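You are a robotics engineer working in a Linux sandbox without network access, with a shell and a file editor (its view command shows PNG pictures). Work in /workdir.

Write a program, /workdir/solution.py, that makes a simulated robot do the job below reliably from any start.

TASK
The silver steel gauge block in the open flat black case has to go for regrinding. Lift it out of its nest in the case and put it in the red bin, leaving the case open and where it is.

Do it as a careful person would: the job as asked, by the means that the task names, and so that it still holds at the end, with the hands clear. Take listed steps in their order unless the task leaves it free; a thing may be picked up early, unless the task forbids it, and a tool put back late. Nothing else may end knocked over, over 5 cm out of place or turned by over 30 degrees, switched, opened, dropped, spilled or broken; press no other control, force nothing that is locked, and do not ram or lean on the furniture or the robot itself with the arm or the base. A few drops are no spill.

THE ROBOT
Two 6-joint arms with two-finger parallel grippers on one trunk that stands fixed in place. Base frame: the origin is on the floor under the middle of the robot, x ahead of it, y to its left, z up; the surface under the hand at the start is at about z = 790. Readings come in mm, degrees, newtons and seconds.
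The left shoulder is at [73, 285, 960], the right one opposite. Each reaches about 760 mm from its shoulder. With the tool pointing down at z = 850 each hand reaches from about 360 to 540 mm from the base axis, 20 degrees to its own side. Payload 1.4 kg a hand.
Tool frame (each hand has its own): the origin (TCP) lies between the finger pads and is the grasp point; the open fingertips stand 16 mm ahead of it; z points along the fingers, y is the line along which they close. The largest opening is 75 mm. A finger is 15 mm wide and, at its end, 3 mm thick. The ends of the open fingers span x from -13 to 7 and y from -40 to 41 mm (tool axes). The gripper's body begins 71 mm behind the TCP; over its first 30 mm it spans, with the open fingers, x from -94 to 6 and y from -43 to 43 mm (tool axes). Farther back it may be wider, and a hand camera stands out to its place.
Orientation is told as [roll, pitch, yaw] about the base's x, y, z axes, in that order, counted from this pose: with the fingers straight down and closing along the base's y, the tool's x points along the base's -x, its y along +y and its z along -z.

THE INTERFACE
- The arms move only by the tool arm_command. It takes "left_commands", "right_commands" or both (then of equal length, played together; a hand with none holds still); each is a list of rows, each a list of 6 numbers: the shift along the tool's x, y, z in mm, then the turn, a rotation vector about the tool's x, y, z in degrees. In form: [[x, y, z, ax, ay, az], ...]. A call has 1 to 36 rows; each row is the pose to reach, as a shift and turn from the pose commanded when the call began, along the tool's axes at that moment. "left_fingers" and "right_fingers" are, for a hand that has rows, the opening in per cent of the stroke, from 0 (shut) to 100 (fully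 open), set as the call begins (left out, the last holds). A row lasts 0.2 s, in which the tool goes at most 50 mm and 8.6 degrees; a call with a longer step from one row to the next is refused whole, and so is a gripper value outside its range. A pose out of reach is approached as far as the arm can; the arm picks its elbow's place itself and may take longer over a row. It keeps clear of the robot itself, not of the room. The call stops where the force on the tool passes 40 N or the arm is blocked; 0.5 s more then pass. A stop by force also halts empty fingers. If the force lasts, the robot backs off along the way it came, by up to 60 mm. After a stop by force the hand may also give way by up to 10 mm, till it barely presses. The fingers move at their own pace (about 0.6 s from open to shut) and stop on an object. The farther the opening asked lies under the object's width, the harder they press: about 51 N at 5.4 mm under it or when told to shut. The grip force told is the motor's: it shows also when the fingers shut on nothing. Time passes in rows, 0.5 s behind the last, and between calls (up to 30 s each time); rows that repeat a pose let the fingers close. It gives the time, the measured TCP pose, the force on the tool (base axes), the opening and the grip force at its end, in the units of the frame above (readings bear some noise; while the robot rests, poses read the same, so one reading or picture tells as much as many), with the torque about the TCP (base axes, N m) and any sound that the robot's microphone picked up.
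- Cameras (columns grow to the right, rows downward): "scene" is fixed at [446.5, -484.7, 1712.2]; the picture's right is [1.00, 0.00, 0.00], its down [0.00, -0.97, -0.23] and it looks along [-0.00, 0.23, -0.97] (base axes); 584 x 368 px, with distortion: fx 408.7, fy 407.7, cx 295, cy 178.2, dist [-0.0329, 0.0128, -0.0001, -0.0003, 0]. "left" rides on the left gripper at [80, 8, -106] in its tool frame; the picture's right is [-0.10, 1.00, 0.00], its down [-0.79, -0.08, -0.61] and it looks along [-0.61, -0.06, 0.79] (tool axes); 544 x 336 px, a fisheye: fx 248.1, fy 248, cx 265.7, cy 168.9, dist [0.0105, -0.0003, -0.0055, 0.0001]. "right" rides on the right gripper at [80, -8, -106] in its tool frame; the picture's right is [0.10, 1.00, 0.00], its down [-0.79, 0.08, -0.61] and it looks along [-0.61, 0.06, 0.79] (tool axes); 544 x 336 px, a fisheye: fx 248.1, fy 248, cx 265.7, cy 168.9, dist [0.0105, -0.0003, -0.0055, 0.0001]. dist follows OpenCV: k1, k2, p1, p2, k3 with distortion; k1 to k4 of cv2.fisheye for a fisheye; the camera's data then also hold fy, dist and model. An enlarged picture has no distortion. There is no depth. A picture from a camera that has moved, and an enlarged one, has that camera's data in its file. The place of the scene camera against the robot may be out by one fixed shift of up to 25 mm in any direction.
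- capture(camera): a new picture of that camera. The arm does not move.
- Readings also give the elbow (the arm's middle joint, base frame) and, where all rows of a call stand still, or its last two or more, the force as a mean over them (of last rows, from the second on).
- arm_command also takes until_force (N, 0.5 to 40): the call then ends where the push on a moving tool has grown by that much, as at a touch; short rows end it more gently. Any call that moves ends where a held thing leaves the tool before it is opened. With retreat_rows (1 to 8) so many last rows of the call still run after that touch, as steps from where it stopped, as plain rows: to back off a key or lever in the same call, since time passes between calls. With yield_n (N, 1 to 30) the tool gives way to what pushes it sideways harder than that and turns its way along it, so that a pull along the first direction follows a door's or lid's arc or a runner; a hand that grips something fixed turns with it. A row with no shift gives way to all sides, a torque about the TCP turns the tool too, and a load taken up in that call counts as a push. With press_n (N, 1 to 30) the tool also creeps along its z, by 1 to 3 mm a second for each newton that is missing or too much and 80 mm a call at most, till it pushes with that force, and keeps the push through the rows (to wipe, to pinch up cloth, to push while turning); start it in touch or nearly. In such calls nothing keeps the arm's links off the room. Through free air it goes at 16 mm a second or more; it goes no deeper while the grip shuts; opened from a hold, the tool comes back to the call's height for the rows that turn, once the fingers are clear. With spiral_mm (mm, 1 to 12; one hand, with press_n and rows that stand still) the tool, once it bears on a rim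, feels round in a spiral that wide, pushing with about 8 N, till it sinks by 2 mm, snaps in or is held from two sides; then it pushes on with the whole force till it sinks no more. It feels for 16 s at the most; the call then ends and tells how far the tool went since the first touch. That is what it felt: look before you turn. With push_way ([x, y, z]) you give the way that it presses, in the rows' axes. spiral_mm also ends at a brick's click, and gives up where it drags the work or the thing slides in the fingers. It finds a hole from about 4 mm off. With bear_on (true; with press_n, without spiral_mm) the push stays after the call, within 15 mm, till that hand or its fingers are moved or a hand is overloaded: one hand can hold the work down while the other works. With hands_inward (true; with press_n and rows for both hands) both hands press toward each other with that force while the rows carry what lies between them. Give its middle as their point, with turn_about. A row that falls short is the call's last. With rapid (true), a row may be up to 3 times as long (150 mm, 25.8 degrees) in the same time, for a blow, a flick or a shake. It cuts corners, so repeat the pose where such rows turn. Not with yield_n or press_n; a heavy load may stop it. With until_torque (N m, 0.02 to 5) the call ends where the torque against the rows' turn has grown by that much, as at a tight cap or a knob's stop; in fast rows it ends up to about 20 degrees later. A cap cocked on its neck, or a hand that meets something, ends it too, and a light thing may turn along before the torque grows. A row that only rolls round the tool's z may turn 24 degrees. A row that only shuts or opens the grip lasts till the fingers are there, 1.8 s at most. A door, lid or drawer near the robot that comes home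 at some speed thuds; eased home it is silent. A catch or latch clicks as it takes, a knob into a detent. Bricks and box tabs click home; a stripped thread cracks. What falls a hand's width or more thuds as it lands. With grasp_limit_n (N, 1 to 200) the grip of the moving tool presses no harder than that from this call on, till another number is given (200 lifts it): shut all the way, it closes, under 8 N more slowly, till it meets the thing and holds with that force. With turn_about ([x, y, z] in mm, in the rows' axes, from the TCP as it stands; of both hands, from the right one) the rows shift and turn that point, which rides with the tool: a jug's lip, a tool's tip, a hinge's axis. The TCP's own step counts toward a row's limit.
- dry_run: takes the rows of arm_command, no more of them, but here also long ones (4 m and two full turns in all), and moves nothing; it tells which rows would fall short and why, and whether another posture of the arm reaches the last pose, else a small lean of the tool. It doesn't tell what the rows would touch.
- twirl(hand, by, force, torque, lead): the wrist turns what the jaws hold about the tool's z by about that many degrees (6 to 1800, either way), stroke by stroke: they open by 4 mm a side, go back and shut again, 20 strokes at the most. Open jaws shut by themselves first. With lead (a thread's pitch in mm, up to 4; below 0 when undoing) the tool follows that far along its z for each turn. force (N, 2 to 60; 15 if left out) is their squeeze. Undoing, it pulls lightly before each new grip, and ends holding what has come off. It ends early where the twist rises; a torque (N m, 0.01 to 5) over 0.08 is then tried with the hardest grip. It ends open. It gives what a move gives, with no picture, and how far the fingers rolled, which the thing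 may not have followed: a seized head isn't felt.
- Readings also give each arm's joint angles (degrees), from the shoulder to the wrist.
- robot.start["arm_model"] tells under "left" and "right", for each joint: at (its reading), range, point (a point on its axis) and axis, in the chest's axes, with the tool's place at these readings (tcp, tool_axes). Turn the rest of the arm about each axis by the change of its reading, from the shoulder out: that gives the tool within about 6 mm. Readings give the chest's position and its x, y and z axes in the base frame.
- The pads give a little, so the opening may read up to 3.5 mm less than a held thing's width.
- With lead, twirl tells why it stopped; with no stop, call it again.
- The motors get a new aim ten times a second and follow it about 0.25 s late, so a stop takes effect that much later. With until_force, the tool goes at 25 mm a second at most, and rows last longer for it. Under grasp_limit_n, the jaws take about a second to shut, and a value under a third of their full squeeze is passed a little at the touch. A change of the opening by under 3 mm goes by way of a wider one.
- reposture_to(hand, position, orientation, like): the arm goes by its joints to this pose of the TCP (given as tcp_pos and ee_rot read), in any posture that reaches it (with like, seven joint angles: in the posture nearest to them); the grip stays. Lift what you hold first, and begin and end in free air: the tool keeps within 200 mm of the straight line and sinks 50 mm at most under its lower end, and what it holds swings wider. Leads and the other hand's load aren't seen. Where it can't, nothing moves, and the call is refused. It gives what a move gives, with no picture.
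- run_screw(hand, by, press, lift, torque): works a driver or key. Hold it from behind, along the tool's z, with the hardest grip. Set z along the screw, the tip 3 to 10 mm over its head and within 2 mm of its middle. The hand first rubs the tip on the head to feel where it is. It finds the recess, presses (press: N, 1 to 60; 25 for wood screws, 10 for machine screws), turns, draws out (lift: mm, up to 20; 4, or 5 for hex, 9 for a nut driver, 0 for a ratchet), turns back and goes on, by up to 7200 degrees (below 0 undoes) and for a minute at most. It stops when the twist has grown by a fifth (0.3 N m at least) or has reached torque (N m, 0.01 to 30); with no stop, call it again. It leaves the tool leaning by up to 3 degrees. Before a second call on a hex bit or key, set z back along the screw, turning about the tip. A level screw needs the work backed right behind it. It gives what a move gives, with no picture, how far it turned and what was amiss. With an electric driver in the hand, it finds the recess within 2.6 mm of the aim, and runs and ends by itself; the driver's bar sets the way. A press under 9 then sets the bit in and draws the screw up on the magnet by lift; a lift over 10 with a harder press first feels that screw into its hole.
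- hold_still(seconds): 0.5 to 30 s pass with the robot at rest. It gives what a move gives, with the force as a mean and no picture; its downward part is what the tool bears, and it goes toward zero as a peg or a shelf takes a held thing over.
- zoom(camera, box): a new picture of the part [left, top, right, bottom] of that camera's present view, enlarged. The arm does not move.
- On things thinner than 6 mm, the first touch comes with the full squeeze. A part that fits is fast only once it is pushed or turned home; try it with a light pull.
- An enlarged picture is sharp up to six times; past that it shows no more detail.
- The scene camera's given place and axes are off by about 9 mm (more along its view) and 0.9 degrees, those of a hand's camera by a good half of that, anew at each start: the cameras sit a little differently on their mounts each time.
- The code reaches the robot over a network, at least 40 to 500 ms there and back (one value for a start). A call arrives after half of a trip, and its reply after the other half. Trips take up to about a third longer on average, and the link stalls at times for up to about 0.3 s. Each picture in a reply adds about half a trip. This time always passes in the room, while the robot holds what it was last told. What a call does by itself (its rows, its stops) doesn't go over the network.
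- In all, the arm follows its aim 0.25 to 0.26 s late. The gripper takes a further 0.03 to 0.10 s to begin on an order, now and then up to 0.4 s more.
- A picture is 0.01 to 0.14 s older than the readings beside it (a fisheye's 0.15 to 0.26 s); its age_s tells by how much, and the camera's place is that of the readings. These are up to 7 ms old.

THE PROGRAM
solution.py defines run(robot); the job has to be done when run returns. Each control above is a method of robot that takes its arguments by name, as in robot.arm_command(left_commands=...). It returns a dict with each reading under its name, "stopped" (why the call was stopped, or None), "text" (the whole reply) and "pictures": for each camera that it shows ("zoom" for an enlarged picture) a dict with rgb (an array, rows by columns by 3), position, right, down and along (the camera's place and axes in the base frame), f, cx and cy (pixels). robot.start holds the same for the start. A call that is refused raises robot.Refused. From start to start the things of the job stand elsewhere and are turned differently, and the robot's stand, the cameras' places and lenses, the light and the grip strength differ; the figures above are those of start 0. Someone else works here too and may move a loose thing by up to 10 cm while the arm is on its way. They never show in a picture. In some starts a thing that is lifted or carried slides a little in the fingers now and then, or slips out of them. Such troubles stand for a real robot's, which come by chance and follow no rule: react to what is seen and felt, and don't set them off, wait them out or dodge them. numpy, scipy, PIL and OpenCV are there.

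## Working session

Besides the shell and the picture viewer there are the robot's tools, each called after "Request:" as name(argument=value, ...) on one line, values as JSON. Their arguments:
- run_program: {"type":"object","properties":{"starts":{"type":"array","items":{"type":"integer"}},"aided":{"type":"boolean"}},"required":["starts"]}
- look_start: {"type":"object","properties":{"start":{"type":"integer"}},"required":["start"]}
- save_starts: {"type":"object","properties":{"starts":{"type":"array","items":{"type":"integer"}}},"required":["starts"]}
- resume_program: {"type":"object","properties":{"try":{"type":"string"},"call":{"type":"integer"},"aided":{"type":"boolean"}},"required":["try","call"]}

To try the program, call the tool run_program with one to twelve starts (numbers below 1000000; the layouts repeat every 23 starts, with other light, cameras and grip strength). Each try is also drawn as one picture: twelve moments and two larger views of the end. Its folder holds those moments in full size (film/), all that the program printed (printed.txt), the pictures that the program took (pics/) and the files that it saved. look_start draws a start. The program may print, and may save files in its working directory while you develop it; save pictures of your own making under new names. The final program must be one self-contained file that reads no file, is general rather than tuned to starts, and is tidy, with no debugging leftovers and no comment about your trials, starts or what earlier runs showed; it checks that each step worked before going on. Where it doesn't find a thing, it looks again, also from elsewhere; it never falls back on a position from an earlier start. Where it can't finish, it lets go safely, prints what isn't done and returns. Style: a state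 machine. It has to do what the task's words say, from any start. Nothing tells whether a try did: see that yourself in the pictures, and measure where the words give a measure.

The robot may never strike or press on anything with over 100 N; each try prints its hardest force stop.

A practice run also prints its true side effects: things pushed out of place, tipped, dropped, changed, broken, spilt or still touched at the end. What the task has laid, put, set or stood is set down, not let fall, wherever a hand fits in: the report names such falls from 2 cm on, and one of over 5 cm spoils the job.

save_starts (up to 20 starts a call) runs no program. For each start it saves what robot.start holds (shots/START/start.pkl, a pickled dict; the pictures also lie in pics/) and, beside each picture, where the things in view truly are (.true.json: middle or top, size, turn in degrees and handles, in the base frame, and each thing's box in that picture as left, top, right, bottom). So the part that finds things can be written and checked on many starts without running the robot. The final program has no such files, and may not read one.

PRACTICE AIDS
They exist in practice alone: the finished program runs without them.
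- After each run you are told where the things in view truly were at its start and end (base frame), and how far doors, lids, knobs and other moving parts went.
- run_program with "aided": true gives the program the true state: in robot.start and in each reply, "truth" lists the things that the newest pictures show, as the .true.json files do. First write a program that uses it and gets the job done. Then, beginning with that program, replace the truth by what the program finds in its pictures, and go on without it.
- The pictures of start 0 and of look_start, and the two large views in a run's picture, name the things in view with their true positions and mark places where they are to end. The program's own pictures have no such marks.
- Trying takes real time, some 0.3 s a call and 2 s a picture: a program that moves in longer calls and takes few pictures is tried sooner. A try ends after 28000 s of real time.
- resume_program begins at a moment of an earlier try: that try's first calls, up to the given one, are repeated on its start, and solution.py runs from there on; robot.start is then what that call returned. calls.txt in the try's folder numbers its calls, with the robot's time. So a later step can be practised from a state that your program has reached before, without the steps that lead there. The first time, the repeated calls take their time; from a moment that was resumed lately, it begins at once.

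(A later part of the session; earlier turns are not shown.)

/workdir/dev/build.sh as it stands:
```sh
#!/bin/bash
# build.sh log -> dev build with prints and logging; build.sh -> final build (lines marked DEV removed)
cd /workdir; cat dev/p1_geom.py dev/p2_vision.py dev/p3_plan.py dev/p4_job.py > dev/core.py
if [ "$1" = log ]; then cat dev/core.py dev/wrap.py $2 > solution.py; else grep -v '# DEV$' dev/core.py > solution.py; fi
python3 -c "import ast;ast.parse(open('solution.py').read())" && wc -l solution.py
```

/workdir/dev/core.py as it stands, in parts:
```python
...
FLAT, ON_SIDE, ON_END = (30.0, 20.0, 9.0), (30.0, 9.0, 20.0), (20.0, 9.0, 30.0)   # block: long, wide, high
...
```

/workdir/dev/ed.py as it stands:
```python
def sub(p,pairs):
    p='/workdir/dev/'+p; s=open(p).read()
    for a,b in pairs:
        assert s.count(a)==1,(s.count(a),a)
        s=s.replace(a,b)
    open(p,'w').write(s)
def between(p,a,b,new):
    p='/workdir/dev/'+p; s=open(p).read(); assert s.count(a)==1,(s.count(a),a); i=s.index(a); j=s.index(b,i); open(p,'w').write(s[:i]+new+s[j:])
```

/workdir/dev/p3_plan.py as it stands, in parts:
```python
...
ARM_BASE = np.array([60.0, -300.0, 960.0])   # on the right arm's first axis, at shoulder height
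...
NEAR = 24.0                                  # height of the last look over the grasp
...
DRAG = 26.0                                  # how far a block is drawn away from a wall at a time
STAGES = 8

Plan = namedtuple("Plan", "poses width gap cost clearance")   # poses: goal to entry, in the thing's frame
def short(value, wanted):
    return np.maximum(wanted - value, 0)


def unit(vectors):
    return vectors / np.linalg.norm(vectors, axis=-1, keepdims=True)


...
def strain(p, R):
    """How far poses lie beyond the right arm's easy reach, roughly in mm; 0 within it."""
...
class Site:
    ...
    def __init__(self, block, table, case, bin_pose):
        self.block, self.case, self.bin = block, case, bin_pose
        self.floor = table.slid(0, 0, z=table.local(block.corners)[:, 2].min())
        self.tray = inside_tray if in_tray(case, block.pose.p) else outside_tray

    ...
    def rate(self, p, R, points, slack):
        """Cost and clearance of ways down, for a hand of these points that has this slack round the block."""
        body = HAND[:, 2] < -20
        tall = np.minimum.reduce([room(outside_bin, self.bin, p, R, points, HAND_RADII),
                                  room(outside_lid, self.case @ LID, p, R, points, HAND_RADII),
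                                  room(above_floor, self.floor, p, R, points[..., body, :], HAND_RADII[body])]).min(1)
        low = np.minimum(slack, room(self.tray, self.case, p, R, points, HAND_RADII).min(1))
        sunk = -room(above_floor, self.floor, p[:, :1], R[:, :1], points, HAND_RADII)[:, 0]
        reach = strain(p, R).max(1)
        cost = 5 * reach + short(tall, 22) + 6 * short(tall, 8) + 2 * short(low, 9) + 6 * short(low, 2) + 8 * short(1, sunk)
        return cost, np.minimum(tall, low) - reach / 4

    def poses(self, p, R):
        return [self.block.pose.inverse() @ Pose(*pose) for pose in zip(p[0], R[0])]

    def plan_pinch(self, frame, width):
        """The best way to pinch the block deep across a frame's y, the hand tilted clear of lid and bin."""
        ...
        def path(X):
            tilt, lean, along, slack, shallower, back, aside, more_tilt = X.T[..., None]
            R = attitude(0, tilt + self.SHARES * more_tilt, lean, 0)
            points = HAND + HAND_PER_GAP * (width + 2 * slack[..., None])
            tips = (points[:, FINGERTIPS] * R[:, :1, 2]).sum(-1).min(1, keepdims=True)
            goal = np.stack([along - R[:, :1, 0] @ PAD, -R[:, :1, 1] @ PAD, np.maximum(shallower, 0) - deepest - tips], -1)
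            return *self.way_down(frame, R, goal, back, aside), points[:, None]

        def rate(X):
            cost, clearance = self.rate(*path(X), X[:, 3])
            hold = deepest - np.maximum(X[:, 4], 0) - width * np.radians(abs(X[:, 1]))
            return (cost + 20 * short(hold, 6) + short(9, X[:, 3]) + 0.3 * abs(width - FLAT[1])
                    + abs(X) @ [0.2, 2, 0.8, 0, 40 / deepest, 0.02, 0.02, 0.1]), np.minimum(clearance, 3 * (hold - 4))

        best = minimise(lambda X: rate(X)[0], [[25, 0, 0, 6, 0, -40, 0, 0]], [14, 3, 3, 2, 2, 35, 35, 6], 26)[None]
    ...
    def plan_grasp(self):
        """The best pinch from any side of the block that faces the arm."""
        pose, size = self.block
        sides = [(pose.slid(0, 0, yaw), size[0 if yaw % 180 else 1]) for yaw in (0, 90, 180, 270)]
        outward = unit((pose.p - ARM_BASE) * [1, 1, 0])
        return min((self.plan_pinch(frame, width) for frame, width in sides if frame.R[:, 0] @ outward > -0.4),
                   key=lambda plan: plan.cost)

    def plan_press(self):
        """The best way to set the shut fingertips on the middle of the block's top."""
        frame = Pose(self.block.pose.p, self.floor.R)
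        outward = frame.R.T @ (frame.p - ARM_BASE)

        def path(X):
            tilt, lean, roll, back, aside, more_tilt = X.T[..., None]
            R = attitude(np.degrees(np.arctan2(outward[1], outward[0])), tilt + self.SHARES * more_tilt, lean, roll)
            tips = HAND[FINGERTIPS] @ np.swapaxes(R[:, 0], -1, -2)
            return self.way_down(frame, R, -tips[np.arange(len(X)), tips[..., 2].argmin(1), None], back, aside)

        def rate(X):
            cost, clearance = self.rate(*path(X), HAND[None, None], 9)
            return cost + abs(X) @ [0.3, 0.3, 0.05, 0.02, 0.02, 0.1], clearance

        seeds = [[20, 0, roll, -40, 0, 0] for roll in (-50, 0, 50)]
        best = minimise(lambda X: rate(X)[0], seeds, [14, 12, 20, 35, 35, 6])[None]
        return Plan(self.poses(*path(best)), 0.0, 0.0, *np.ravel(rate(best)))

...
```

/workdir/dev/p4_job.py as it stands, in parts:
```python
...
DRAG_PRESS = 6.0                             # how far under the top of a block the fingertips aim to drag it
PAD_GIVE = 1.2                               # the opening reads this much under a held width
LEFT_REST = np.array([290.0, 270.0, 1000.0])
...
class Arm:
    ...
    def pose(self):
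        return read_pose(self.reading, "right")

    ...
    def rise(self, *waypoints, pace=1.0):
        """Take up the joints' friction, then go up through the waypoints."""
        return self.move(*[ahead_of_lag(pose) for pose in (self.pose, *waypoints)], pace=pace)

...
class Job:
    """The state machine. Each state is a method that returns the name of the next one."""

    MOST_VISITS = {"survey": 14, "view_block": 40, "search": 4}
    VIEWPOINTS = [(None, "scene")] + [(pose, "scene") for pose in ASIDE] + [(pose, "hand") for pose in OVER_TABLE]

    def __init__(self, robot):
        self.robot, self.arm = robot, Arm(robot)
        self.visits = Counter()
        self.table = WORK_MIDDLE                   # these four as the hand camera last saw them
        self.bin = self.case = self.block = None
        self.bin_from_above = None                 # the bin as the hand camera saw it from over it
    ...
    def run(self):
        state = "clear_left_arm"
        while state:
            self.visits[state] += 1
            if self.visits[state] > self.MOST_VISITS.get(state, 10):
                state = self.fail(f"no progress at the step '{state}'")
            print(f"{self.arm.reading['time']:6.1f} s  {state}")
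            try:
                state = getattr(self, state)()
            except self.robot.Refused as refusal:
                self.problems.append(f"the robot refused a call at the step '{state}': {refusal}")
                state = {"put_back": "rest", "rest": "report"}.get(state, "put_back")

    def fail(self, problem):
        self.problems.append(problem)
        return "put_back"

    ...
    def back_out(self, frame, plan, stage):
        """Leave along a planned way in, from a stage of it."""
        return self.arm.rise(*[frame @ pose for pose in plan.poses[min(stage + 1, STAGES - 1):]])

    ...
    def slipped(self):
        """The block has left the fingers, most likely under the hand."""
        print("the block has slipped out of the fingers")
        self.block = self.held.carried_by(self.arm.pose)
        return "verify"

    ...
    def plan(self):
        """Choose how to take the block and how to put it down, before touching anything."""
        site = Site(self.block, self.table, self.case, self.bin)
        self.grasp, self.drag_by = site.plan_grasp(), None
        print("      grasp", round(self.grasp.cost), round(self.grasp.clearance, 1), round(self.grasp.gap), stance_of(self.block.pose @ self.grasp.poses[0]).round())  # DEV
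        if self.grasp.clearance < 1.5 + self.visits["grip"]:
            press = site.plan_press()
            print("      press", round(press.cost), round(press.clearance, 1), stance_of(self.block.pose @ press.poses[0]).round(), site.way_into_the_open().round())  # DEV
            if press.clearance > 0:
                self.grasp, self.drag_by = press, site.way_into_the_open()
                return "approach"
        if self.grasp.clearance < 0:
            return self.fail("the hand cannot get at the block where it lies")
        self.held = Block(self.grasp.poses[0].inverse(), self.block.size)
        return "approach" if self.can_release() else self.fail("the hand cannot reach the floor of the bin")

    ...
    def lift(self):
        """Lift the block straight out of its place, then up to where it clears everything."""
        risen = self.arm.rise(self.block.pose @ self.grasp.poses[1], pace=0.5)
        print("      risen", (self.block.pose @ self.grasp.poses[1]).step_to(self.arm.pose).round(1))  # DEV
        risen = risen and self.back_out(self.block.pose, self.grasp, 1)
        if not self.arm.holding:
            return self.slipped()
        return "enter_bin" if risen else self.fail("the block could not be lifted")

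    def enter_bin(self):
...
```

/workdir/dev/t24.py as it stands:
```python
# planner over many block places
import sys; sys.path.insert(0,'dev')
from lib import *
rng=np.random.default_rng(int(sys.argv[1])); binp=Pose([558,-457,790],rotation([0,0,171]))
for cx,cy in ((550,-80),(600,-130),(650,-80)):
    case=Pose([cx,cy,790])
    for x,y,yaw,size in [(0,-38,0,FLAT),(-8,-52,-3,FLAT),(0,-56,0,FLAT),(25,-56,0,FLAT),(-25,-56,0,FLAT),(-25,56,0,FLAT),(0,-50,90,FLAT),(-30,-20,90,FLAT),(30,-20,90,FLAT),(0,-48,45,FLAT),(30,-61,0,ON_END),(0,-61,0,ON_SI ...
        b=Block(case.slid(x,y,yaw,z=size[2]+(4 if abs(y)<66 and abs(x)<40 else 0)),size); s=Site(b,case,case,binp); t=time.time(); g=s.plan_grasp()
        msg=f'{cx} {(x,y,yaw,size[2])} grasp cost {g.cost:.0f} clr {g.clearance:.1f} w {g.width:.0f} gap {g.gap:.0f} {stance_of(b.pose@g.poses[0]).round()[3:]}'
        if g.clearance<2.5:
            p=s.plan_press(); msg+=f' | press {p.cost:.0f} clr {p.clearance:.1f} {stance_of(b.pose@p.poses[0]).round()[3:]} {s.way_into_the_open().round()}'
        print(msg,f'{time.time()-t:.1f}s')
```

```bash
cd /workdir/dev && python3 - <<'E'
from ed import *
sub('p3_plan.py',[
("""        reach = strain(p, R).max(1)
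        cost = 5 * reach + short(tall, 22) + 6 * short(tall, 8) + 2 * short(low, 9) + 6 * short(low, 2) + 8 * short(1, sunk)
        return cost, np.minimum(tall, low) - reach / 4
""","""        reach, spare = (strain(p + more * self.outward, R).max(1) for more in (0, SPARE_REACH))
        cost = (5 * reach + 0.5 * spare + short(tall, 22) + 6 * short(tall, 8) + 2 * short(low, 9) + 6 * short(low, 2)
                + 8 * short(1, sunk))
        return cost, np.minimum(tall, low) - reach / 4
"""),
("""        self.tray = inside_tray if""","""        self.outward = unit((block.pose.p - ARM_BASE) * [1, 1, 0])
        self.tray = inside_tray if"""),
("""        outward = unit((pose.p - ARM_BASE) * [1, 1, 0])
        return min((self.plan_pinch(frame, width) for frame, width in sides if frame.R[:, 0] @ outward > -0.4),""",
"""        return min((self.plan_pinch(frame, width) for frame, width in sides if frame.R[:, 0] @ self.outward > -0.4),"""),
("outward = frame.R.T @ (frame.p - ARM_BASE)\n\n        def path(X):\n            tilt, lean, roll, back","outward = frame.R.T @ self.outward\n\n        def path(X):\n            tilt, lean, roll, back"),
("STAGES = 8\n","SPARE_REACH = 20.0                           # a thing may turn out this much farther off than first seen\nSTAGES = 8\n"),
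("""            return (cost + 20 * short(hold, 6) + short(9, X[:, 3]) + 0.3 * abs(width - FLAT[1])
                    + abs(X) @ [0.2, 2, 0.8, 0, 40 / deepest, 0.02, 0.02, 0.1]), np.minimum(clearance, 3 * (hold - 4))
""","""            cost += 20 * short(hold, 6) + 4 * short(hold, 9) + short(9, X[:, 3]) + 0.3 * abs(width - FLAT[1])
            return cost + abs(X) @ [0.2, 0.6, 0.8, 0, 0.5, 0.02, 0.02, 0.1], np.minimum(clearance, 3 * (hold - 4))
"""),
])
sub('p4_job.py',[
("""        if self.grasp.clearance < 1.5 + self.visits["grip"]:
""","""        if self.grasp.clearance < 1.0 + 1.5 * (self.visits["grip"] - self.visits["lift"]) and self.visits["drag"] < MOST_DRAGS:
"""),
("""        risen = self.arm.rise(self.block.pose @ self.grasp.poses[1], pace=0.5)
""","""        risen = self.arm.rise(self.block.pose @ self.grasp.poses[1], pace=0.5)
"""),
("""        risen = risen and self.back_out(self.block.pose, self.grasp, 1)
        if not self.arm.holding:
            return self.slipped()
        return "enter_bin" if risen else self.fail("the block could not be lifted")
""","""        if risen or not self.arm.reading["stopped"]:
            self.back_out(self.block.pose, self.grasp, 1)
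        if not self.arm.holding:
            return self.slipped()
        if self.arm.pose.p[2] < self.block.pose.p[2] + 2 * NEAR:
            return self.fail("the block could not be lifted")
        return "enter_bin"
"""),
("PAD_GIVE = 1.2 ","MOST_DRAGS = 4\nPAD_GIVE = 1.2 "),
("self.MOST_VISITS.get(state, 10)","self.MOST_VISITS.get(state, 14)"),
('MOST_VISITS = {"survey": 14, "view_block": 40, "search": 4}','MOST_VISITS = {"view_block": 40, "search": 4}'),
])
E
cd /workdir && dev/build.sh log && python3 dev/t24.py 0
```

```text
1398 solution.py
550 (0, -38, 0, 9.0) grasp cost 11 clr 6.6 w 20 gap 33 [ 30. -11.  18.] 1.6s
550 (-8, -52, -3, 9.0) grasp cost 15 clr 6.2 w 30 gap 42 [ 10.  23. -66.] 1.6s
550 (0, -56, 0, 9.0) grasp cost 25 clr 7.2 w 30 gap 44 [ 13.  34. -68.] 1.7s
550 (25, -56, 0, 9.0) grasp cost 57 clr -1.3 w 20 gap 17 [ 37. -11.  14.] | press 18 clr 9.0 [ 14.  -0. -87.] [-18.  18.   0.] 2.8s
550 (-25, -56, 0, 9.0) grasp cost 44 clr -1.1 w 30 gap 28 [  0.   0. 109.] | press 7 clr 9.0 [  4.   0. -82.] [18. 18.  0.] 2.9s
550 (-25, 56, 0, 9.0) grasp cost 47 clr -1.3 w 20 gap 17 [ 22. -13.  28.] | press 11 clr 9.0 [  9.  -3. 108.] [ 18. -18.   0.] 2.4s
550 (0, -50, 90, 9.0) grasp cost 13 clr 8.7 w 20 gap 37 [ 13.  32. -68.] 1.6s
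550 (-30, -20, 90, 9.0) grasp cost 12 clr 9.0 w 30 gap 48 [17. -7. 22.] 1.8s
550 (30, -20, 90, 9.0) grasp cost 24 clr 9.0 w 30 gap 48 [ 36. -13.  18.] 1.6s
550 (0, -48, 45, 9.0) grasp cost 23 clr 2.3 w 20 gap 25 [ 38.  16. -20.] | press 8 clr 9.0 [ 7. -0. 98.] [ 0. 26.  0.] 2.2s
550 (30, -61, 0, 30.0) grasp cost 23 clr 9.0 w 9 gap 27 [32. -9. 15.] 1.5s
550 (0, -61, 0, 20.0) grasp cost 23 clr 3.6 w 30 gap 37 [  4.  -1. 108.] 1.5s
550 (0, -81, 0, 9.0) grasp cost 14 clr 9.0 w 30 gap 48 [  3.  10. 105.] 1.5s
550 (-60, 0, 0, 9.0) grasp cost 7 clr 9.0 w 20 gap 38 [13. -7. 27.] 0.9s
550 (-56, 0, 90, 9.0) grasp cost 14 clr 9.0 w 30 gap 48 [13. -7. 27.] 1.0s
550 (0, -120, 45, 9.0) grasp cost 5 clr 9.0 w 20 gap 38 [ 19.  12. -32.] 0.9s
600 (0, -38, 0, 9.0) grasp cost 12 clr 6.6 w 20 gap 33 [31. -7. 12.] 1.4s
600 (-8, -52, -3, 9.0) grasp cost 33 clr 0.5 w 20 gap 21 [27. -7. 14.] | press 9 clr 9.0 [29. -0.  1.] [ 7. 25.  0.] 2.8s
600 (0, -56, 0, 9.0) grasp cost 47 clr -1.3 w 20 gap 17 [32. -6. 10.] | press 10 clr 9.0 [30. -0.  9.] [ 0. 26.  0.] 2.8s
600 (25, -56, 0, 9.0) grasp cost 58 clr -1.3 w 20 gap 17 [38. -7.  9.] | press 20 clr 9.0 [ 22.  -0. -82.] [-18.  18.   0.] 2.8s
600 (-25, -56, 0, 9.0) grasp cost 46 clr -1.3 w 20 gap 17 [20. -4. 12.] | press 7 clr 9.0 [21. -0.  1.] [18. 18.  0.] 2.8s
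600 (-25, 56, 0, 9.0) grasp cost 48 clr -1.3 w 20 gap 17 [ 27. -12.  21.] | press 11 clr 8.9 [30. -2.  3.] [ 18. -18.   0.] 2.3s
600 (0, -50, 90, 9.0) grasp cost 33 clr 6.2 w 20 gap 38 [ 14.  20. -73.] 1.6s
600 (-30, -20, 90, 9.0) grasp cost 13 clr 9.0 w 30 gap 48 [21. -6. 15.] 1.6s
600 (30, -20, 90, 9.0) grasp cost 24 clr 9.0 w 30 gap 48 [37. -9. 12.] 1.6s
600 (0, -48, 45, 9.0) grasp cost 23 clr 2.4 w 20 gap 25 [ 36.  20. -26.] | press 10 clr 9.0 [32.  0. -1.] [ 0. 26.  0.] 2.3s
600 (30, -61, 0, 30.0) grasp cost 23 clr 9.0 w 9 gap 27 [33. -6.  9.] 1.6s
600 (0, -61, 0, 20.0) grasp cost 26 clr 8.9 w 30 gap 48 [ 18.   1. -77.] 1.6s
600 (0, -81, 0, 9.0) grasp cost 51 clr 4.4 w 30 gap 48 [ 8.  4. 99.] 1.6s
600 (-60, 0, 0, 9.0) grasp cost 8 clr 9.0 w 20 gap 38 [24. -8. 18.] 1.6s
600 (-56, 0, 90, 9.0) grasp cost 14 clr 9.0 w 30 gap 48 [22. -8. 18.] 1.6s
600 (0, -120, 45, 9.0) grasp cost 11 clr 9.0 w 30 gap 48 [ 22. -25.  46.] 1.1s
650 (0, -38, 0, 9.0) grasp cost 14 clr 6.6 w 20 gap 33 [ 40. -11.  13.] 1.6s
650 (-8, -52, -3, 9.0) grasp cost 43 clr -0.1 w 20 gap 20 [ 37. -12.  15.] | press 12 clr 9.0 [37.  0. -0.] [ 7. 25.  0.] 3.0s
650 (0, -56, 0, 9.0) grasp cost 50 clr -1.3 w 20 gap 17 [ 39. -10.  12.] | press 13 clr 9.0 [39. -0.  1.] [ 0. 26.  0.] 2.9s
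650 (25, -56, 0, 9.0) grasp cost 59 clr -1.3 w 20 gap 17 [ 42. -10.  11.] | press 23 clr 9.0 [46.  0.  1.] [-18.  18.   0.] 3.0s
650 (-25, -56, 0, 9.0) grasp cost 49 clr -1.3 w 20 gap 17 [33. -9. 14.] | press 11 clr 9.0 [34. -0.  1.] [18. 18.  0.] 3.0s
650 (-25, 56, 0, 9.0) grasp cost 54 clr -1.3 w 20 gap 17 [ 41. -18.  19.] | press 14 clr 9.0 [43.  0. -1.] [ 18. -18.   0.] 2.4s
650 (0, -50, 90, 9.0) grasp cost 49 clr -0.8 w 30 gap 28 [ 39. -10.  13.] | press 13 clr 9.0 [39. -0.  0.] [ 0. 26.  0.] 2.9s
650 (-30, -20, 90, 9.0) grasp cost 17 clr 7.9 w 30 gap 47 [ 35. -12.  16.] 1.6s
650 (30, -20, 90, 9.0) grasp cost 29 clr 9.0 w 30 gap 48 [ 44. -13.  13.] 1.6s
650 (0, -48, 45, 9.0) grasp cost 25 clr 2.5 w 20 gap 25 [ 40.  20. -22.] 1.1s
650 (30, -61, 0, 30.0) grasp cost 25 clr 9.0 w 9 gap 27 [ 44. -10.  11.] 1.6s
650 (0, -61, 0, 20.0) grasp cost 30 clr 2.5 w 9 gap 26 [ 39. -10.  12.] 1.6s
650 (0, -81, 0, 9.0) grasp cost 54 clr -1.9 w 20 gap 16 [37. -8. 11.] | press 12 clr 9.0 [37.  0. -1.] [ -0. -26.   0.] 2.9s
650 (-60, 0, 0, 9.0) grasp cost 9 clr 9.0 w 20 gap 38 [ 34. -13.  19.] 1.7s
650 (-56, 0, 90, 9.0) grasp cost 15 clr 9.0 w 30 gap 48 [ 34. -13.  19.] 1.6s
650 (0, -120, 45, 9.0) grasp cost 18 clr 9.0 w 20 gap 38 [ 35.  22. -29.] 1.1s
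```

```bash
cd /workdir && sed -i "s/^SALT=.*/SALT=1; KINDS=['lift','carry']/" dev/inject.py && dev/build.sh log dev/inject.py
```

```text
1422 solution.py
```

Request:
run_program(starts=[51,52,53,54,55,56,57,58], aided=true)

```text
start 51: the program ran to its end; ended at 109 s after 95 calls; force stops 0; side effects: none; picture: runs/023_start51/film.png
truly, at the start (base frame, mm): gauge block middle [600.0, -118.0, 798.0], turned -90.0 degrees; rework bin top [666.0, -315.0, 794.0], turned 15.0 degrees; gauge case middle [600.0, -80.0, 796.0], turned -90.0 degrees; rework bin middle [666.0, -315.0, 852.0], turned 15.0 degrees; gauge case lid middle [662.0, -80.0, 846.0], turned to 110.0 degrees (shut 0.0, open 110.0)
truly, at the end (base frame, mm): gauge block middle [715.0, -360.0, 798.0], turned -146.0 degrees; rework bin top [666.0, -315.0, 794.0], turned 15.0 degrees; rework bin middle [666.0, -315.0, 852.0], turned 15.0 degrees
truly, parts that move: gauge case lid turns from 0 (shut) to 110 (open) degrees: 110 at the start, 110 to 110 on the way, 110 at the end; bit case lid turns from 0 (shut) to 110 (open) degrees: -0 at the start, -0 to -0 on the way, -0 at the end
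clear_left_arm survey calibrate view_bin view_case view_block plan approach grip lift verify view_block plan approach grip lift enter_bin set_down verify check_case rest report
inject lift 2
the block has slipped out of the fingers
done: the gauge block lies in the red bin, and the case is open in its place

start 52: the program ran to its end; ended at 151 s after 125 calls; force stops 0; side effects: none; picture: runs/023_start52/film.png
truly, at the start (base frame, mm): gauge block middle [600.0, -118.0, 798.0], turned -90.0 degrees; rework bin top [629.0, -398.0, 794.0], turned 176.0 degrees; rework bin middle [629.0, -398.0, 852.0], turned 176.0 degrees; gauge case middle [600.0, -80.0, 796.0], turned -90.0 degrees; gauge case lid middle [662.0, -80.0, 846.0], turned to 110.0 degrees (shut 0.0, open 110.0)
truly, at the end (base frame, mm): gauge block middle [664.0, -379.0, 798.0], turned -88.0 degrees; rework bin top [629.0, -398.0, 794.0], turned 176.0 degrees; rework bin middle [629.0, -398.0, 852.0], turned 176.0 degrees
truly, parts that move: gauge case lid turns from 0 (shut) to 110 (open) degrees: 110 at the start, 110 to 110 on the way, 110 at the end; bit case lid turns from 0 (shut) to 110 (open) degrees: -0 at the start, -0 to -0 on the way, -0 at the end
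clear_left_arm survey calibrate view_bin view_case view_block plan approach grip lift verify view_block plan approach grip lift verify view_block view_block plan approach grip lift enter_bin set_down check_case rest report
inject lift 5
the block has slipped out of the fingers
the block has slipped out of the fingers
done: the gauge block lies in the red bin, and the case is open in its place

start 53: the program ran to its end; ended at 138 s after 90 calls; force stops 0; side effects: none; picture: runs/023_start53/film.png
truly, at the start (base frame, mm): gauge block middle [600.0, -168.0, 798.0], turned -90.0 degrees; rework bin top [511.0, -457.0, 794.0], turned -22.0 degrees; rework bin middle [511.0, -457.0, 852.0], turned -22.0 degrees; gauge case middle [600.0, -130.0, 796.0], turned -90.0 degrees
truly, at the end (base frame, mm): gauge block middle [516.0, -465.0, 798.0], turned -23.0 degrees; rework bin top [511.0, -457.0, 794.0], turned -22.0 degrees; rework bin middle [511.0, -457.0, 852.0], turned -22.0 degrees; gauge case middle [602.0, -128.0, 796.0], turned -90.0 degrees
truly, parts that move: gauge case lid turns from 0 (shut) to 110 (open) degrees: 110 at the start, 110 to 110 on the way, 110 at the end; bit case lid turns from 0 (shut) to 110 (open) degrees: -0 at the start, -0 to -0 on the way, -0 at the end
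clear_left_arm survey calibrate view_bin view_case view_block plan approach grip lift verify view_block plan approach grip lift enter_bin set_down check_case rest report
inject lift 2
the block has slipped out of the fingers
done: the gauge block lies in the red bin, and the case is open in its place

start 54: the program ran to its end; ended at 69 s after 43 calls; force stops 0; side effects: black case piece3 was dropped, not set down; gauge block was let fall 16 cm into its place; picture: runs/023_start54/film.png
truly, at the start (base frame, mm): gauge block middle [550.0, -118.0, 798.0], turned -90.0 degrees; rework bin top [490.0, -344.0, 794.0], turned -50.0 degrees; rework bin middle [490.0, -344.0, 852.0], turned -50.0 degrees; gauge case middle [550.0, -80.0, 796.0], turned -90.0 degrees; gauge case lid middle [612.0, -80.0, 846.0], turned to 110.0 degrees (shut 0.0, open 110.0); bit case middle [647.0, -79.0, 813.0], turned -86.0 degrees; bit case lid middle [651.0, -79.0, 805.0], turned to -0.0 degrees (shut 0.0, open 110.0)
truly, at the end (base frame, mm): gauge block middle [513.0, -275.0, 798.0], turned -165.0 degrees; rework bin top [490.0, -344.0, 794.0], turned -50.0 degrees; rework bin middle [490.0, -344.0, 852.0], turned -50.0 degrees; gauge case middle [550.0, -80.0, 796.0], turned -90.0 degrees; gauge case lid middle [612.0, -80.0, 846.0], turned to 110.0 degrees (shut 0.0, open 110.0)
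truly, parts that move: gauge case lid turns from 0 (shut) to 110 (open) degrees: 110 at the start, 110 to 110 on the way, 110 at the end; bit case lid turns from 0 (shut) to 110 (open) degrees: -0 at the start, -0 to -0 on the way, -0 at the end
clear_left_arm survey calibrate view_bin view_case view_block plan approach grip lift verify check_case rest report
inject carry 0.59
the block has slipped out of the fingers
done: the gauge block lies in the red bin, and the case is open in its place

start 55: the program ran to its end; ended at 113 s after 89 calls; force stops 0; side effects: none; picture: runs/023_start55/film.png
truly, at the start (base frame, mm): gauge block middle [600.0, -118.0, 798.0], turned -90.0 degrees; rework bin top [558.0, -457.0, 794.0], turned 171.0 degrees; rework bin middle [558.0, -457.0, 852.0], turned 171.0 degrees; gauge case middle [600.0, -80.0, 796.0], turned -90.0 degrees; gauge case lid middle [662.0, -80.0, 846.0], turned to 110.0 degrees (shut 0.0, open 110.0)
truly, at the end (base frame, mm): gauge block middle [567.0, -447.0, 798.0], turned 171.0 degrees; rework bin top [558.0, -457.0, 794.0], turned 171.0 degrees; rework bin middle [558.0, -457.0, 852.0], turned 171.0 degrees; gauge case middle [600.0, -80.0, 796.0], turned -90.0 degrees
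truly, parts that move: gauge case lid turns from 0 (shut) to 110 (open) degrees: 110 at the start, 110 to 110 on the way, 110 at the end; bit case lid turns from 0 (shut) to 110 (open) degrees: -0 at the start, -0 to -0 on the way, -0 at the end
clear_left_arm survey calibrate view_bin view_case view_block plan approach grip lift verify view_block plan approach grip lift enter_bin set_down check_case rest report
inject carry 0.32
the block has slipped out of the fingers
done: the gauge block lies in the red bin, and the case is open in its place

start 56: the program ran to its end; ended at 150 s after 121 calls; force stops 0; side effects: none; picture: runs/023_start56/film.png
truly, at the start (base frame, mm): gauge block middle [550.0, -118.0, 798.0], turned -90.0 degrees; rework bin top [456.0, -418.0, 794.0], turned 146.0 degrees; rework bin middle [456.0, -418.0, 852.0], turned 146.0 degrees; gauge case middle [550.0, -80.0, 796.0], turned -90.0 degrees
truly, at the end (base frame, mm): gauge block middle [469.0, -396.0, 804.0], turned 49.0 degrees; rework bin top [456.0, -418.0, 794.0], turned 146.0 degrees; rework bin middle [456.0, -418.0, 852.0], turned 146.0 degrees; gauge case middle [552.0, -80.0, 796.0], turned -91.0 degrees; gauge case lid middle [613.0, -81.0, 846.0], turned to 110.0 degrees (shut 0.0, open 110.0)
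truly, parts that move: gauge case lid turns from 0 (shut) to 110 (open) degrees: 110 at the start, 110 to 110 on the way, 110 at the end; bit case lid turns from 0 (shut) to 110 (open) degrees: -0 at the start, -0 to -0 on the way, -0 at the end
clear_left_arm survey calibrate view_bin view_case view_block plan approach grip lift verify view_block plan approach grip lift verify view_block plan approach grip lift enter_bin set_down check_case rest report
inject lift 2
the block has slipped out of the fingers
the block has slipped out of the fingers
done: the gauge block lies in the red bin, and the case is open in its place

start 57: the program ran to its end; ended at 117 s after 85 calls; force stops 0; side effects: none; picture: runs/023_start57/film.png
truly, at the start (base frame, mm): gauge block middle [600.0, -118.0, 798.0], turned -90.0 degrees; rework bin top [507.0, -313.0, 794.0], turned 132.0 degrees; rework bin middle [507.0, -313.0, 852.0], turned 132.0 degrees; gauge case middle [600.0, -80.0, 796.0], turned -90.0 degrees; gauge case lid middle [662.0, -80.0, 846.0], turned to 110.0 degrees (shut 0.0, open 110.0)
truly, at the end (base frame, mm): gauge block middle [497.0, -331.0, 798.0], turned -52.0 degrees; rework bin top [507.0, -313.0, 794.0], turned 132.0 degrees; rework bin middle [507.0, -313.0, 852.0], turned 132.0 degrees
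truly, parts that move: gauge case lid turns from 0 (shut) to 110 (open) degrees: 110 at the start, 110 to 110 on the way, 110 at the end; bit case lid turns from 0 (shut) to 110 (open) degrees: -0 at the start, -0 to -0 on the way, -0 at the end
clear_left_arm survey calibrate view_bin view_case view_block plan approach grip lift verify view_block plan approach grip lift enter_bin set_down check_case rest report
inject lift 2
the block has slipped out of the fingers
done: the gauge block lies in the red bin, and the case is open in its place

start 58: the program ran to its end; ended at 333 s after 296 calls; force stops 0; side effects: black case piece3 was dropped, not set down; gauge block was let fall 15 cm into its place; picture: runs/023_start58/film.png
truly, at the start (base frame, mm): gauge block middle [550.0, -118.0, 798.0], turned -90.0 degrees; rework bin top [567.0, -323.0, 794.0], turned 136.0 degrees; gauge case middle [550.0, -80.0, 796.0], turned -90.0 degrees; rework bin middle [567.0, -323.0, 852.0], turned 136.0 degrees; gauge case lid middle [612.0, -80.0, 846.0], turned to 110.0 degrees (shut 0.0, open 110.0); bit case middle [647.0, -79.0, 813.0], turned -86.0 degrees; bit case lid middle [651.0, -79.0, 805.0], turned to -0.0 degrees (shut 0.0, open 110.0)
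truly, at the end (base frame, mm): gauge block middle [523.0, -57.0, 803.0], turned -77.0 degrees; rework bin top [567.0, -323.0, 794.0], turned 136.0 degrees; rework bin middle [567.0, -323.0, 852.0], turned 136.0 degrees; gauge case middle [550.0, -77.0, 796.0], turned -90.0 degrees; gauge case lid middle [606.0, -77.0, 848.0], turned to 102.9 degrees (shut 0.0, open 110.0)
truly, parts that move: gauge case lid turns from 0 (shut) to 110 (open) degrees: 110 at the start, 102.9 to 110 on the way, 102.9 at the end; bit case lid turns from 0 (shut) to 110 (open) degrees: -0 at the start, -0 to -0 on the way, -0 at the end
clear_left_arm survey calibrate view_bin view_case view_block plan approach view_block plan approach grip lift verify view_block view_block view_block view_block view_block search view_block view_block view_block view_block view_block view_block view_block view_block view_block view_block view_block search view_block view_block view_block view_block view_block view_block view_block view_block view_block view_block view_block search view_block view_block view_block view_block view_block view_block view_block view_block view_block search view_block view_block put_back rest report
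inject carry 0.06
the block has slipped out of the fingers
not done: no progress at the step 'view_block'
```

```bash
cd /workdir && cat runs/023_start52/log.txt | cut -c1-200 | sed -n '/inject/,$p'; echo ------; cat runs/023_start56/log.txt | cut -c1-200 | sed -n '/inject/,$p'
```

```text
inject lift 5
      TRUTH gauge block ([585.0, -123.0, 798.0], -93.0, 0)
the block has slipped out of the fingers
  38.5 s  verify
      scene blocks [((20.0, 9.0, 30.0), array([ 26., -77.,  34.]), 0.5, 23), ((30.0, 9.0, 20.0), array([ 22., -73.,  24.]), 0.44, 28), ((20.0, 9.0, 30.0), array([31., 87., 34.]), 0.52, 24), ((30.0, 9.
  47.0 s  view_block
      sight [ 594. -114.  793.] bin [ 639.6 -389.8  789.3] case [610.4 -70.5 794.5]
      block (30.0, 20.0, 9.0) False (array([ 592.7, -113.8,  807.8]), 1.0, 82, array([-0.2, -0.6,  1.9, -0.1,  0.8, -3.1]))
  52.6 s  plan
      grasp 16 4.3 29 [ 589. -114.  814.   27.  -10.   21.]
      release 10 19.1 [ 662. -387.  823.   25.  -11.   82.]
  52.6 s  approach
      scene change 0
      case [-2.  -2.8 -0.   0.7  1.4  0.5]
      block (30.0, 20.0, 9.0) True (array([ 591.8, -116.3,  806.3]), 1.0, 82, array([ 0.3,  0.6,  0.7, -0. , -0.1, -0.5]))
      scene change 0
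      case [-1.7 -1.8 -0.6 -0.2 -0.1 -0.2]
      block (30.0, 20.0, 9.0) True (array([ 589.5, -118.1,  806.3]), 1.0, 82, array([-0.4, -0.1,  0.5, -0. , -0.2,  0.2]))
      case [-1.1 -0.3  0.  -0.1 -0.1 -0.1]
      block (30.0, 20.0, 9.0) True (array([ 587.9, -118.5,  806.5]), 1.0, 82, array([-0.4, -0.2,  0.1, -0. , -0.1,  0. ]))
  66.5 s  grip
      near [-6.8  2.9 -7.1]
      case [-0.4 -0.2  0.4 -0.1 -0.  -0.1]
      block (30.0, 20.0, 9.0) True (array([ 587.6, -118.6,  806.8]), 1.0, 82, array([ 0.1,  0. , -0.1,  0. , -0. ,  0.2]))
      near [-4.7  0.2 -3.9]
      TRUTH gauge case ([601.0, -80.0, 796.0], -90.0, 0)
      at [-1.1 -0.1 -1.1 -0.1 -0.1 -0. ] [0.0, -0.4, 0.1]
      gap 18.9 20.0
  74.3 s  lift
      TRUTH gauge block ([585.0, -123.0, 821.0], -93.0, 0)
      risen [ 2.2  1.2  0.9  0.1 -0.3  0. ]
      TRUTH gauge block ([594.0, 21.0, 794.0], 74.0, 180)
      TRUTH gauge case ([600.0, -80.0, 796.0], -90.0, 0)
      CALL 70 stopped in row 8 (right hand): the held thing left the tool; the commanded pose is now the measured one [] [557.9, -122.7, 970.5] 0.0
the block has slipped out of the fingers
  78.3 s  verify
      scene blocks [((20.0, 9.0, 30.0), array([ 29., -83.,  33.]), 0.3, 14), ((30.0, 9.0, 20.0), array([ 26., -72.,  24.]), 0.39, 25), ((30.0, 9.0, 20.0), array([-110.,  -98.,   24.]), 0.44, 28), ((20
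  85.2 s  view_block
      sight [ 568. -119.  792.] bin [ 639.2 -389.7  788.9] case [610.3 -70.7 793.9]
      block (20.0, 9.0, 30.0) False (array([ 636.3, -113.7,  829. ]), 0.28, 13, array([ 0.8, -1.1,  0.2, -0.7,  1.4,  1.5]))
      block (30.0, 9.0, 20.0) False (array([ 646.1, -106.1,  818.2]), 0.31, 20, array([ 2.1,  1.3, -1.2, -1.3,  0.9, -3.6]))
      block (30.0, 9.0, 20.0) False (array([605.6,   2.9, 819.6]), 0.23, 15, array([-3.8,  2.2,  0.3, -0.2, -0.1, 10.8]))
      block (30.0, 9.0, 20.0) False (array([582.7,   1.5, 818.1]), 0.19, 12, array([ 2.3,  0.7,  0.6, -0.9,  0.2, -3.1]))
  90.6 s  view_block
      sight [605. -76. 794.] bin [ 635.2 -388.   790. ] case [610.1 -70.  794.2]
      block (20.0, 9.0, 30.0) False (array([ 637.5, -110.4,  827.9]), 0.3, 14, array([ 1.8, -0.2, -0.7,  0.1,  1.4,  3.5]))
      block (30.0, 20.0, 9.0) False (array([602. ,  31.6, 807.1]), 1.0, 82, array([ 1. ,  2.6, -2.2,  0.1,  1.5, -4.6]))
  93.9 s  plan
      grasp 27 9.1 48 [600.  25. 815.  40.  28. -32.]
      release 13 17.3 [ 658. -392.  827.   24.  -14.   80.]
  93.9 s  approach
      scene change 0
      scene change 0
      block (30.0, 20.0, 9.0) False (array([596.7,  32.1, 805.7]), 1.0, 82, array([-5.2,  0.5, -1.4,  0.2,  0.1,  0.1]))
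      block (30.0, 20.0, 9.0) False (array([595. ,  30.6, 805.9]), 1.0, 82, array([-1.7, -1.5,  0.2,  0.5, -0.7,  0.1]))
 108.6 s  grip
      near [-3.1 -1.1 -2.9]
      at [-1.9 -0.6 -2.6 -0.2  0.6 -0.1] [-5.5, -2.5, 1.3]
      TRUTH gauge block ([596.0, 20.0, 795.0], 73.0, 180)
      gap 28.9 30.0
 115.0 s  lift
      TRUTH gauge block ([592.0, 18.0, 809.0], 73.0, 179)
      risen [ 0.1 -0.5 -5.5 -0.2  0.3  0.1]
 118.9 s  enter_bin
      bin [ 0.9  3.8  0.6  0.3 -0.8 -0.4] off [ 3.9  2.9 14.6 -0.4 -1.3  0.6]
      bin [-2.4  0.7 -0.8  0.2  0.4  0. ] off [-2.3  2.  -0.1 -0.3  0.4  0.4]
      bin [ 0.2 -2.8  0.4 -0.8 -0.   0.6] off [-3.8  1.4  2.1 -0.4  0.2  0.4]
 130.2 s  set_down
      TRUTH gauge block ([661.0, -380.0, 808.0], -78.0, 145)
      TRUTH gauge block ([661.0, -381.0, 808.0], -78.0, 145)
      at [-2.4 -0.8  1.9 -0.2  0.3  0.3] [-0.2, -0.2, -0.1]
      TRUTH gauge block ([664.0, -379.0, 798.0], -88.0, 180)
      block (30.0, 20.0, 9.0) False (array([ 669.8, -383. ,  809.6]), 1.0, 82, array([ 1.4, -1. , -0.4, -0.6, -0.6,  5.5]))
 141.0 s  check_case
      case [-0.4  1.3 -0.1 -0.1  0.1 -0.2]
 146.9 s  rest
 150.7 s  report
done: the gauge block lies in the red bin, and the case is open in its place
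------
inject lift 2
      TRUTH gauge block ([552.0, -118.0, 798.0], -90.0, 0)
the block has slipped out of the fingers
  36.3 s  verify
      scene blocks [((20.0, 9.0, 30.0), array([ -52., -119.,   34.]), 0.3, 14), ((20.0, 9.0, 30.0), array([ -71., -118.,   34.]), 0.22, 10), ((30.0, 9.0, 20.0), array([ -51., -118.,   24.]), 0.38, 24)
  45.1 s  view_block
      sight [ 552. -121.  783.] bin [ 445.5 -428.6  798.2] case [543.3 -85.9 781.5]
      block (30.0, 20.0, 9.0) False (array([ 544.1, -123.2,  797. ]), 1.0, 82, array([-1.6,  0.4,  1.5,  0.3, -0.3,  0.5]))
  50.5 s  plan
      grasp 11 6.7 33 [ 540. -123.  804.   27.  -11.   17.]
      release 8 23.3 [ 452. -403.  812.   -6.  -10.  109.]
  50.5 s  approach
      scene change 0
      case [5.2 1.5 0.8 1.  0.3 0.5]
      block (30.0, 20.0, 9.0) True (array([ 549.6, -121.5,  796.5]), 0.95, 78, array([-0. ,  0.4,  0.8, -0. , -0. , -0.6]))
      scene change 0
      case [ 2.2 -0.7 -0.1 -0.2 -0.  -0.5]
      block (30.0, 20.0, 9.0) True (array([ 551.1, -122.4,  797.1]), 1.0, 82, array([-0.4, -0.3,  0.5, -0. , -0.3,  0.3]))
      case [ 1.5  1.   0.7 -0.2 -0.6 -0.4]
      block (30.0, 20.0, 9.0) True (array([ 552.1, -121.5,  797.7]), 1.0, 82, array([-0. , -0.2, -0.3,  0. ,  0. ,  0.4]))
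  63.5 s  grip
      near [-4.2  0.3 -7.7]
      at [-1.3 -2.2 -1.  -0.3  0.2 -0.3] [-1.6, -0.2, -0.1]
      TRUTH gauge block ([552.0, -117.0, 798.0], -90.0, 0)
      gap 18.6 20.0
  68.5 s  lift
      TRUTH gauge block ([553.0, -116.0, 826.0], -90.0, 0)
      risen [ 1.7  1.5  5.   0.3 -0.4  0.1]
      TRUTH gauge block ([476.0, -51.0, 800.0], -142.0, 90)
      TRUTH gauge case ([552.0, -80.0, 796.0], -91.0, 0)
the block has slipped out of the fingers
  72.5 s  verify
      CALL 63 stopped in row 1 (right hand): the held thing left the tool; the commanded pose is now the measured one [] [555.2, -118.1, 968.8] 0.0
      scene blocks [((20.0, 9.0, 30.0), array([ -43., -122.,   34.]), 0.37, 17), ((20.0, 9.0, 30.0), array([ -72., -119.,   34.]), 0.26, 12), ((30.0, 9.0, 20.0), array([ -54., -119.,   24.]), 0.36, 23
  75.1 s  view_block
      sight [ 551. -121.  784.] bin None case [546.7 -88.2 781.3]
      block (20.0, 9.0, 30.0) False (array([580.6, -58.8, 813.4]), 0.48, 22, array([ 2. , -1.3, -0.1, -1.8,  1.3,  4. ]))
      block (20.0, 9.0, 30.0) False (array([ 576.2, -130.4,  816.1]), 0.28, 13, array([ 0.1,  1. ,  0.5, -0.5, -0.2,  4.5]))
      block (30.0, 9.0, 20.0) False (array([471. , -56.4, 804.2]), 1.0, 64, array([ 0.7,  0.5, -2.6,  0.8, -0.2, -0.6]))
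  78.4 s  plan
      grasp 5 9.0 27 [ 469.  -55.  802.   -2.   -0. -110.]
      release 7 24.2 [ 460. -394.  806.   -2.    0.  111.]
  78.4 s  approach
      block (30.0, 9.0, 20.0) False (array([475.2, -59.7, 805. ]), 1.0, 64, array([ 4.1, -3.3,  0.7,  0.6, -0.8,  0.9]))
      scene change 0
      block (30.0, 9.0, 20.0) False (array([476.3, -58.4, 804.9]), 1.0, 64, array([ 1.1,  1.3, -0.1, -0.7,  0.8, -0.1]))
      scene change 0
      block (30.0, 9.0, 20.0) False (array([476.1, -55.7, 805.8]), 1.0, 64, array([-0.2,  2.7,  0.9,  0.1,  1.1,  0.1]))
      block (30.0, 9.0, 20.0) False (array([476.4, -54. , 806.7]), 1.0, 64, array([ 0.4,  1.8,  0.9,  0.4,  0.3, -0.1]))
  96.3 s  grip
      near [ 2.7  3.3 -4. ]
      block (30.0, 9.0, 20.0) False (array([476.3, -53.9, 806.8]), 0.97, 62, array([-0.1,  0.1,  0.1, -0.1,  0.1, -0. ]))
      near [ 3.2 -0.1 -1.5]
      at [ 1.6  0.4 -1.8  0.1 -0.  -0.1] [-0.6, 0.0, 0.4]
      TRUTH gauge block ([475.0, -52.0, 800.0], 63.0, 90)
      gap 8.0 9.0
 106.6 s  lift
      TRUTH gauge block ([480.0, -49.0, 826.0], 37.0, 90)
      risen [ 2.5  1.6  3.8  0.3 -0.5 -0.1]
 110.6 s  enter_bin
      bin [ 0.7 -1.5  3.8 -1.1  0.4 -0.7] off [ 6.5  0.9 10.3 -0.4 -1.   0.7]
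      bin [ 3.   0.1 -1.5  0.2 -0.6  0.4] off [ 0.1 -0.2  2.5  0.3 -0.4  0.2]
      bin [ 2.4 -0.4 -0.5  0.  -0.4 -0. ] off [ 0.7 -0.3  5.2 -0.  -0.4 -0.2]
 126.8 s  set_down
      TRUTH gauge block ([469.0, -395.0, 804.0], 17.0, 91)
      TRUTH gauge block ([469.0, -395.0, 804.0], 16.0, 92)
      TRUTH gauge block ([469.0, -395.0, 805.0], 17.0, 92)
      at [-1.3  1.  -0.  -0.1  0.5 -0. ] [-0.9, 0.6, 1.1]
      TRUTH gauge block ([469.0, -396.0, 804.0], 49.0, 90)
      block (30.0, 9.0, 20.0) False (array([ 466.3, -391.3,  806.5]), 1.0, 64, array([-0.4, -0.2, -3.2, -2.3,  1.8, -5.3]))
 138.6 s  check_case
      case [-1.   2.2 -0.  -0.1  0.8  0.7]
 145.9 s  rest
 149.4 s  report
done: the gauge block lies in the red bin, and the case is open in its place
```

```bash
cd /workdir && cat runs/023_start58/log.txt | cut -c1-200 | sed -n '/ lift/,$p' | head -60;  grep -n TRUTH runs/023_start58/log.txt
```

```text
  68.0 s  lift
      TRUTH gauge block ([537.0, -41.0, 824.0], -84.0, 1)
inject carry 0.06
      TRUTH gauge block ([523.0, -57.0, 803.0], -77.0, 19)
      TRUTH gauge case ([550.0, -77.0, 796.0], -90.0, 0)
the block has slipped out of the fingers
  75.5 s  verify
      scene blocks [((20.0, 9.0, 30.0), array([  59., -117.,   34.]), 0.57, 26), ((20.0, 9.0, 30.0), array([  20., -117.,   34.]), 0.39, 18), ((20.0, 9.0, 30.0), array([ -51., -117.,   34.]), 0.59, 27
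  82.6 s  view_block
      sight [502. -74. 781.] bin [ 542.2 -342.9  772.8] case [521.1 -94.2 764.4]
      block (20.0, 9.0, 30.0) False (array([ 569.9, -129.5,  788.5]), 0.5, 23, array([ 1.5,  1.5, -0.4, -1.2,  3.1, -0.9]))
      block (20.0, 9.0, 30.0) False (array([569.7, -96.8, 788.3]), 0.37, 17, array([1.7, 0.2, 0.2, 1.9, 2.2, 7.2]))
      block (30.0, 9.0, 20.0) False (array([ 578.7, -123.7,  776. ]), 0.5, 32, array([ 2. , -0.5, -0.5,  0.1,  5. , -3.8]))
      block (30.0, 9.0, 20.0) False (array([576.2, -52.2, 775.1]), 0.86, 55, array([ 0.4,  2. ,  0.1,  1.3, 10.1, 12.9]))
  89.1 s  view_block
      sight [552. -95. 775.] bin [ 551.9 -338.7  776.3] case [531.5 -89.  771. ]
      block (20.0, 9.0, 30.0) False (array([ 568.3, -128.8,  799.1]), 0.37, 17, array([ 0.5,  1.6,  0.7, -0.8,  0.9,  1.4]))
      block (30.0, 9.0, 20.0) False (array([ 576.5, -123.6,  785.8]), 0.39, 25, array([ 0.9,  0.7, -0.9,  0.9,  2.5, -3.5]))
      block (20.0, 9.0, 30.0) False (array([568.3, -56.5, 798.2]), 0.39, 18, array([ 0.7, -1.1, -0.2, -0.5,  0.8,  2.7]))
      block (20.0, 9.0, 30.0) False (array([490.8, -76.7, 813.8]), 0.26, 12, array([-1.6, -1.1,  0.4,  0.1, -0.8,  5.1]))
  94.9 s  view_block
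      sight [ 517. -373.  778.] bin [ 554.1 -325.9  782.5] case None
      block (30.0, 9.0, 20.0) False (array([ 481.2, -395.8,  812. ]), 0.45, 29, array([-0.2, -0.3, -1.7,  0.4,  0.6, -0.3]))
      block (20.0, 9.0, 30.0) False (array([ 480.7, -395.1,  823.5]), 0.54, 25, array([ 0.1,  0.1, -0.4, -1.2, -0. ,  0. ]))
      block (20.0, 9.0, 30.0) False (array([ 498.2, -415.3,  821.2]), 0.33, 15, array([ 0.1, -1. ,  0.2, -0.4,  0.9,  0.4]))
      block (20.0, 9.0, 30.0) False (array([ 570.1, -498.8,  809.2]), 0.33, 15, array([-0.2, -0.3,  0. ,  0.1, -0. ,  2.9]))
 103.8 s  view_block
      sight [ 584. -299.  770.] bin [ 556.5 -326.2  782.6] case None
      block (20.0, 9.0, 30.0) False (array([ 725.3, -263.1,  795.8]), 0.24, 11, array([-0.5, -0.3,  0. ,  1. , -1.2,  1.8]))
      block (20.0, 9.0, 30.0) False (array([ 697.9, -243.9,  797.5]), 0.24, 11, array([-4.5, -2.8, -1.4,  1.6,  1.5, -5.8]))
      block (20.0, 9.0, 30.0) False (array([ 682.2, -228. ,  800.5]), 0.24, 11, array([-1.3, -4.5, -1. , -1.1,  0.3,  0.2]))
      block (30.0, 9.0, 20.0) False (array([ 577. , -227.2,  804.8]), 0.59, 38, array([ 1.2,  0.4, -0.4, -0.4,  1.2,  1.1]))
 109.7 s  view_block
 109.7 s  search
 118.7 s  view_block
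      sight [538. -69. 787.] bin None case None
      block (20.0, 9.0, 30.0) False (array([ 550. , -133.4,  818.9]), 0.46, 21, array([ 1.5,  0.6, -0.7,  2.3, -0.3,  3.7]))
      block (30.0, 9.0, 20.0) False (array([ 553.9, -126.9,  810.1]), 0.83, 53, array([-1.5,  1. ,  1.3,  1.2, -1.9, -8.3]))
      block (20.0, 9.0, 30.0) False (array([548.2, -72.6, 820.6]), 0.48, 22, array([ 1.4, -0.1,  0.3,  0.1, -1. , -4.5]))
      block (20.0, 9.0, 30.0) False (array([479.1, -83.8, 828.8]), 0.52, 24, array([-0.1,  0.6, -0.1, -1.6, -0.3, 12.3]))
 124.4 s  view_block
      sight [536. -73. 787.] bin [ 551.5 -340.6  778.9] case [531.7 -91.9 772.1]
      block (20.0, 9.0, 30.0) False (array([ 568.5, -130.5,  799.3]), 0.41, 19, array([ 0.8,  1. , -0.2, -1.2,  3.5,  0.7]))
      block (30.0, 9.0, 20.0) False (array([ 577.5, -125.2,  786.3]), 0.47, 30, array([ 2.2, -0.7, -1.2, -1.3,  4.1, -5.8]))
      block (20.0, 9.0, 30.0) False (array([567. , -56.5, 798.1]), 0.46, 21, array([ 0.8,  0.9, -0.7, -1.6,  1.3,  4.2]))
      block (20.0, 9.0, 30.0) False (array([487.6, -79.5, 814.8]), 0.83, 38, array([-1.6,  0.2, -1.3, -1.9,  5.9, 16.2]))
 129.9 s  view_block
      sight [547. -77. 786.] bin [ 552.3 -339.8  778.8] case [532.2 -91.  772.2]
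      block (20.0, 9.0, 30.0) False (array([ 569.2, -128.6,  799.4]), 0.39, 18, array([ 0.9,  2.8, -0.2, -1.4,  3.4, -0.4]))
      block (20.0, 9.0, 30.0) False (array([568.2, -57.5, 798.7]), 0.43, 20, array([ 0.5, -2.1,  0. ,  0.8,  1.5, -5.1]))
      block (30.0, 9.0, 20.0) False (array([ 577.9, -126.3,  787.8]), 0.41, 26, array([ 2. ,  0.1,  0.1,  0.8, -0.5, -6.1]))
      block (20.0, 9.0, 30.0) False (array([ 568.8, -107.8,  799.8]), 0.41, 19, array([ 0.7, -0.4,  0.4, -0. ,  1.6, -5.8]))
 135.3 s  view_block
      sight [544. -87. 786.] bin [ 552.4 -339.1  777.9] case [532.  -89.9 772. ]
      block (20.0, 9.0, 30.0) False (array([ 568.6, -127.3,  799.6]), 0.41, 19, array([ 0.1,  0.7,  0.2, -1.3,  1.6,  1.2]))
      block (20.0, 9.0, 30.0) False (array([568.5, -57. , 798.8]), 0.39, 18, array([ 0.8, -1. , -0.1,  0.3,  1.1, -3.4]))
      block (30.0, 9.0, 20.0) False (array([ 576.1, -123.5,  788.2]), 0.44, 28, array([-0.1,  1.5,  0.6, -0.3,  3.5, -3.3]))
      block (20.0, 9.0, 30.0) False (array([488.5, -77.5, 814.2]), 0.76, 35, array([-3.1,  0.4, -0.9, -2.1,  8.6, 25.8]))
 140.7 s  view_block
      sight [417.  13. 804.] bin [ 552.5 -351.1  778.6] case [ 532.2 -103.5  767. ]
23:      TRUTH gauge block ([537.0, -42.0, 798.0], -84.0, 0)
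46:      TRUTH gauge block ([537.0, -41.0, 799.0], -84.0, 0)
47:      TRUTH gauge case ([550.0, -76.0, 796.0], -90.0, 0)
50:      TRUTH gauge block ([537.0, -41.0, 824.0], -84.0, 1)
52:      TRUTH gauge block ([523.0, -57.0, 803.0], -77.0, 19)
53:      TRUTH gauge case ([550.0, -77.0, 796.0], -90.0, 0)
```

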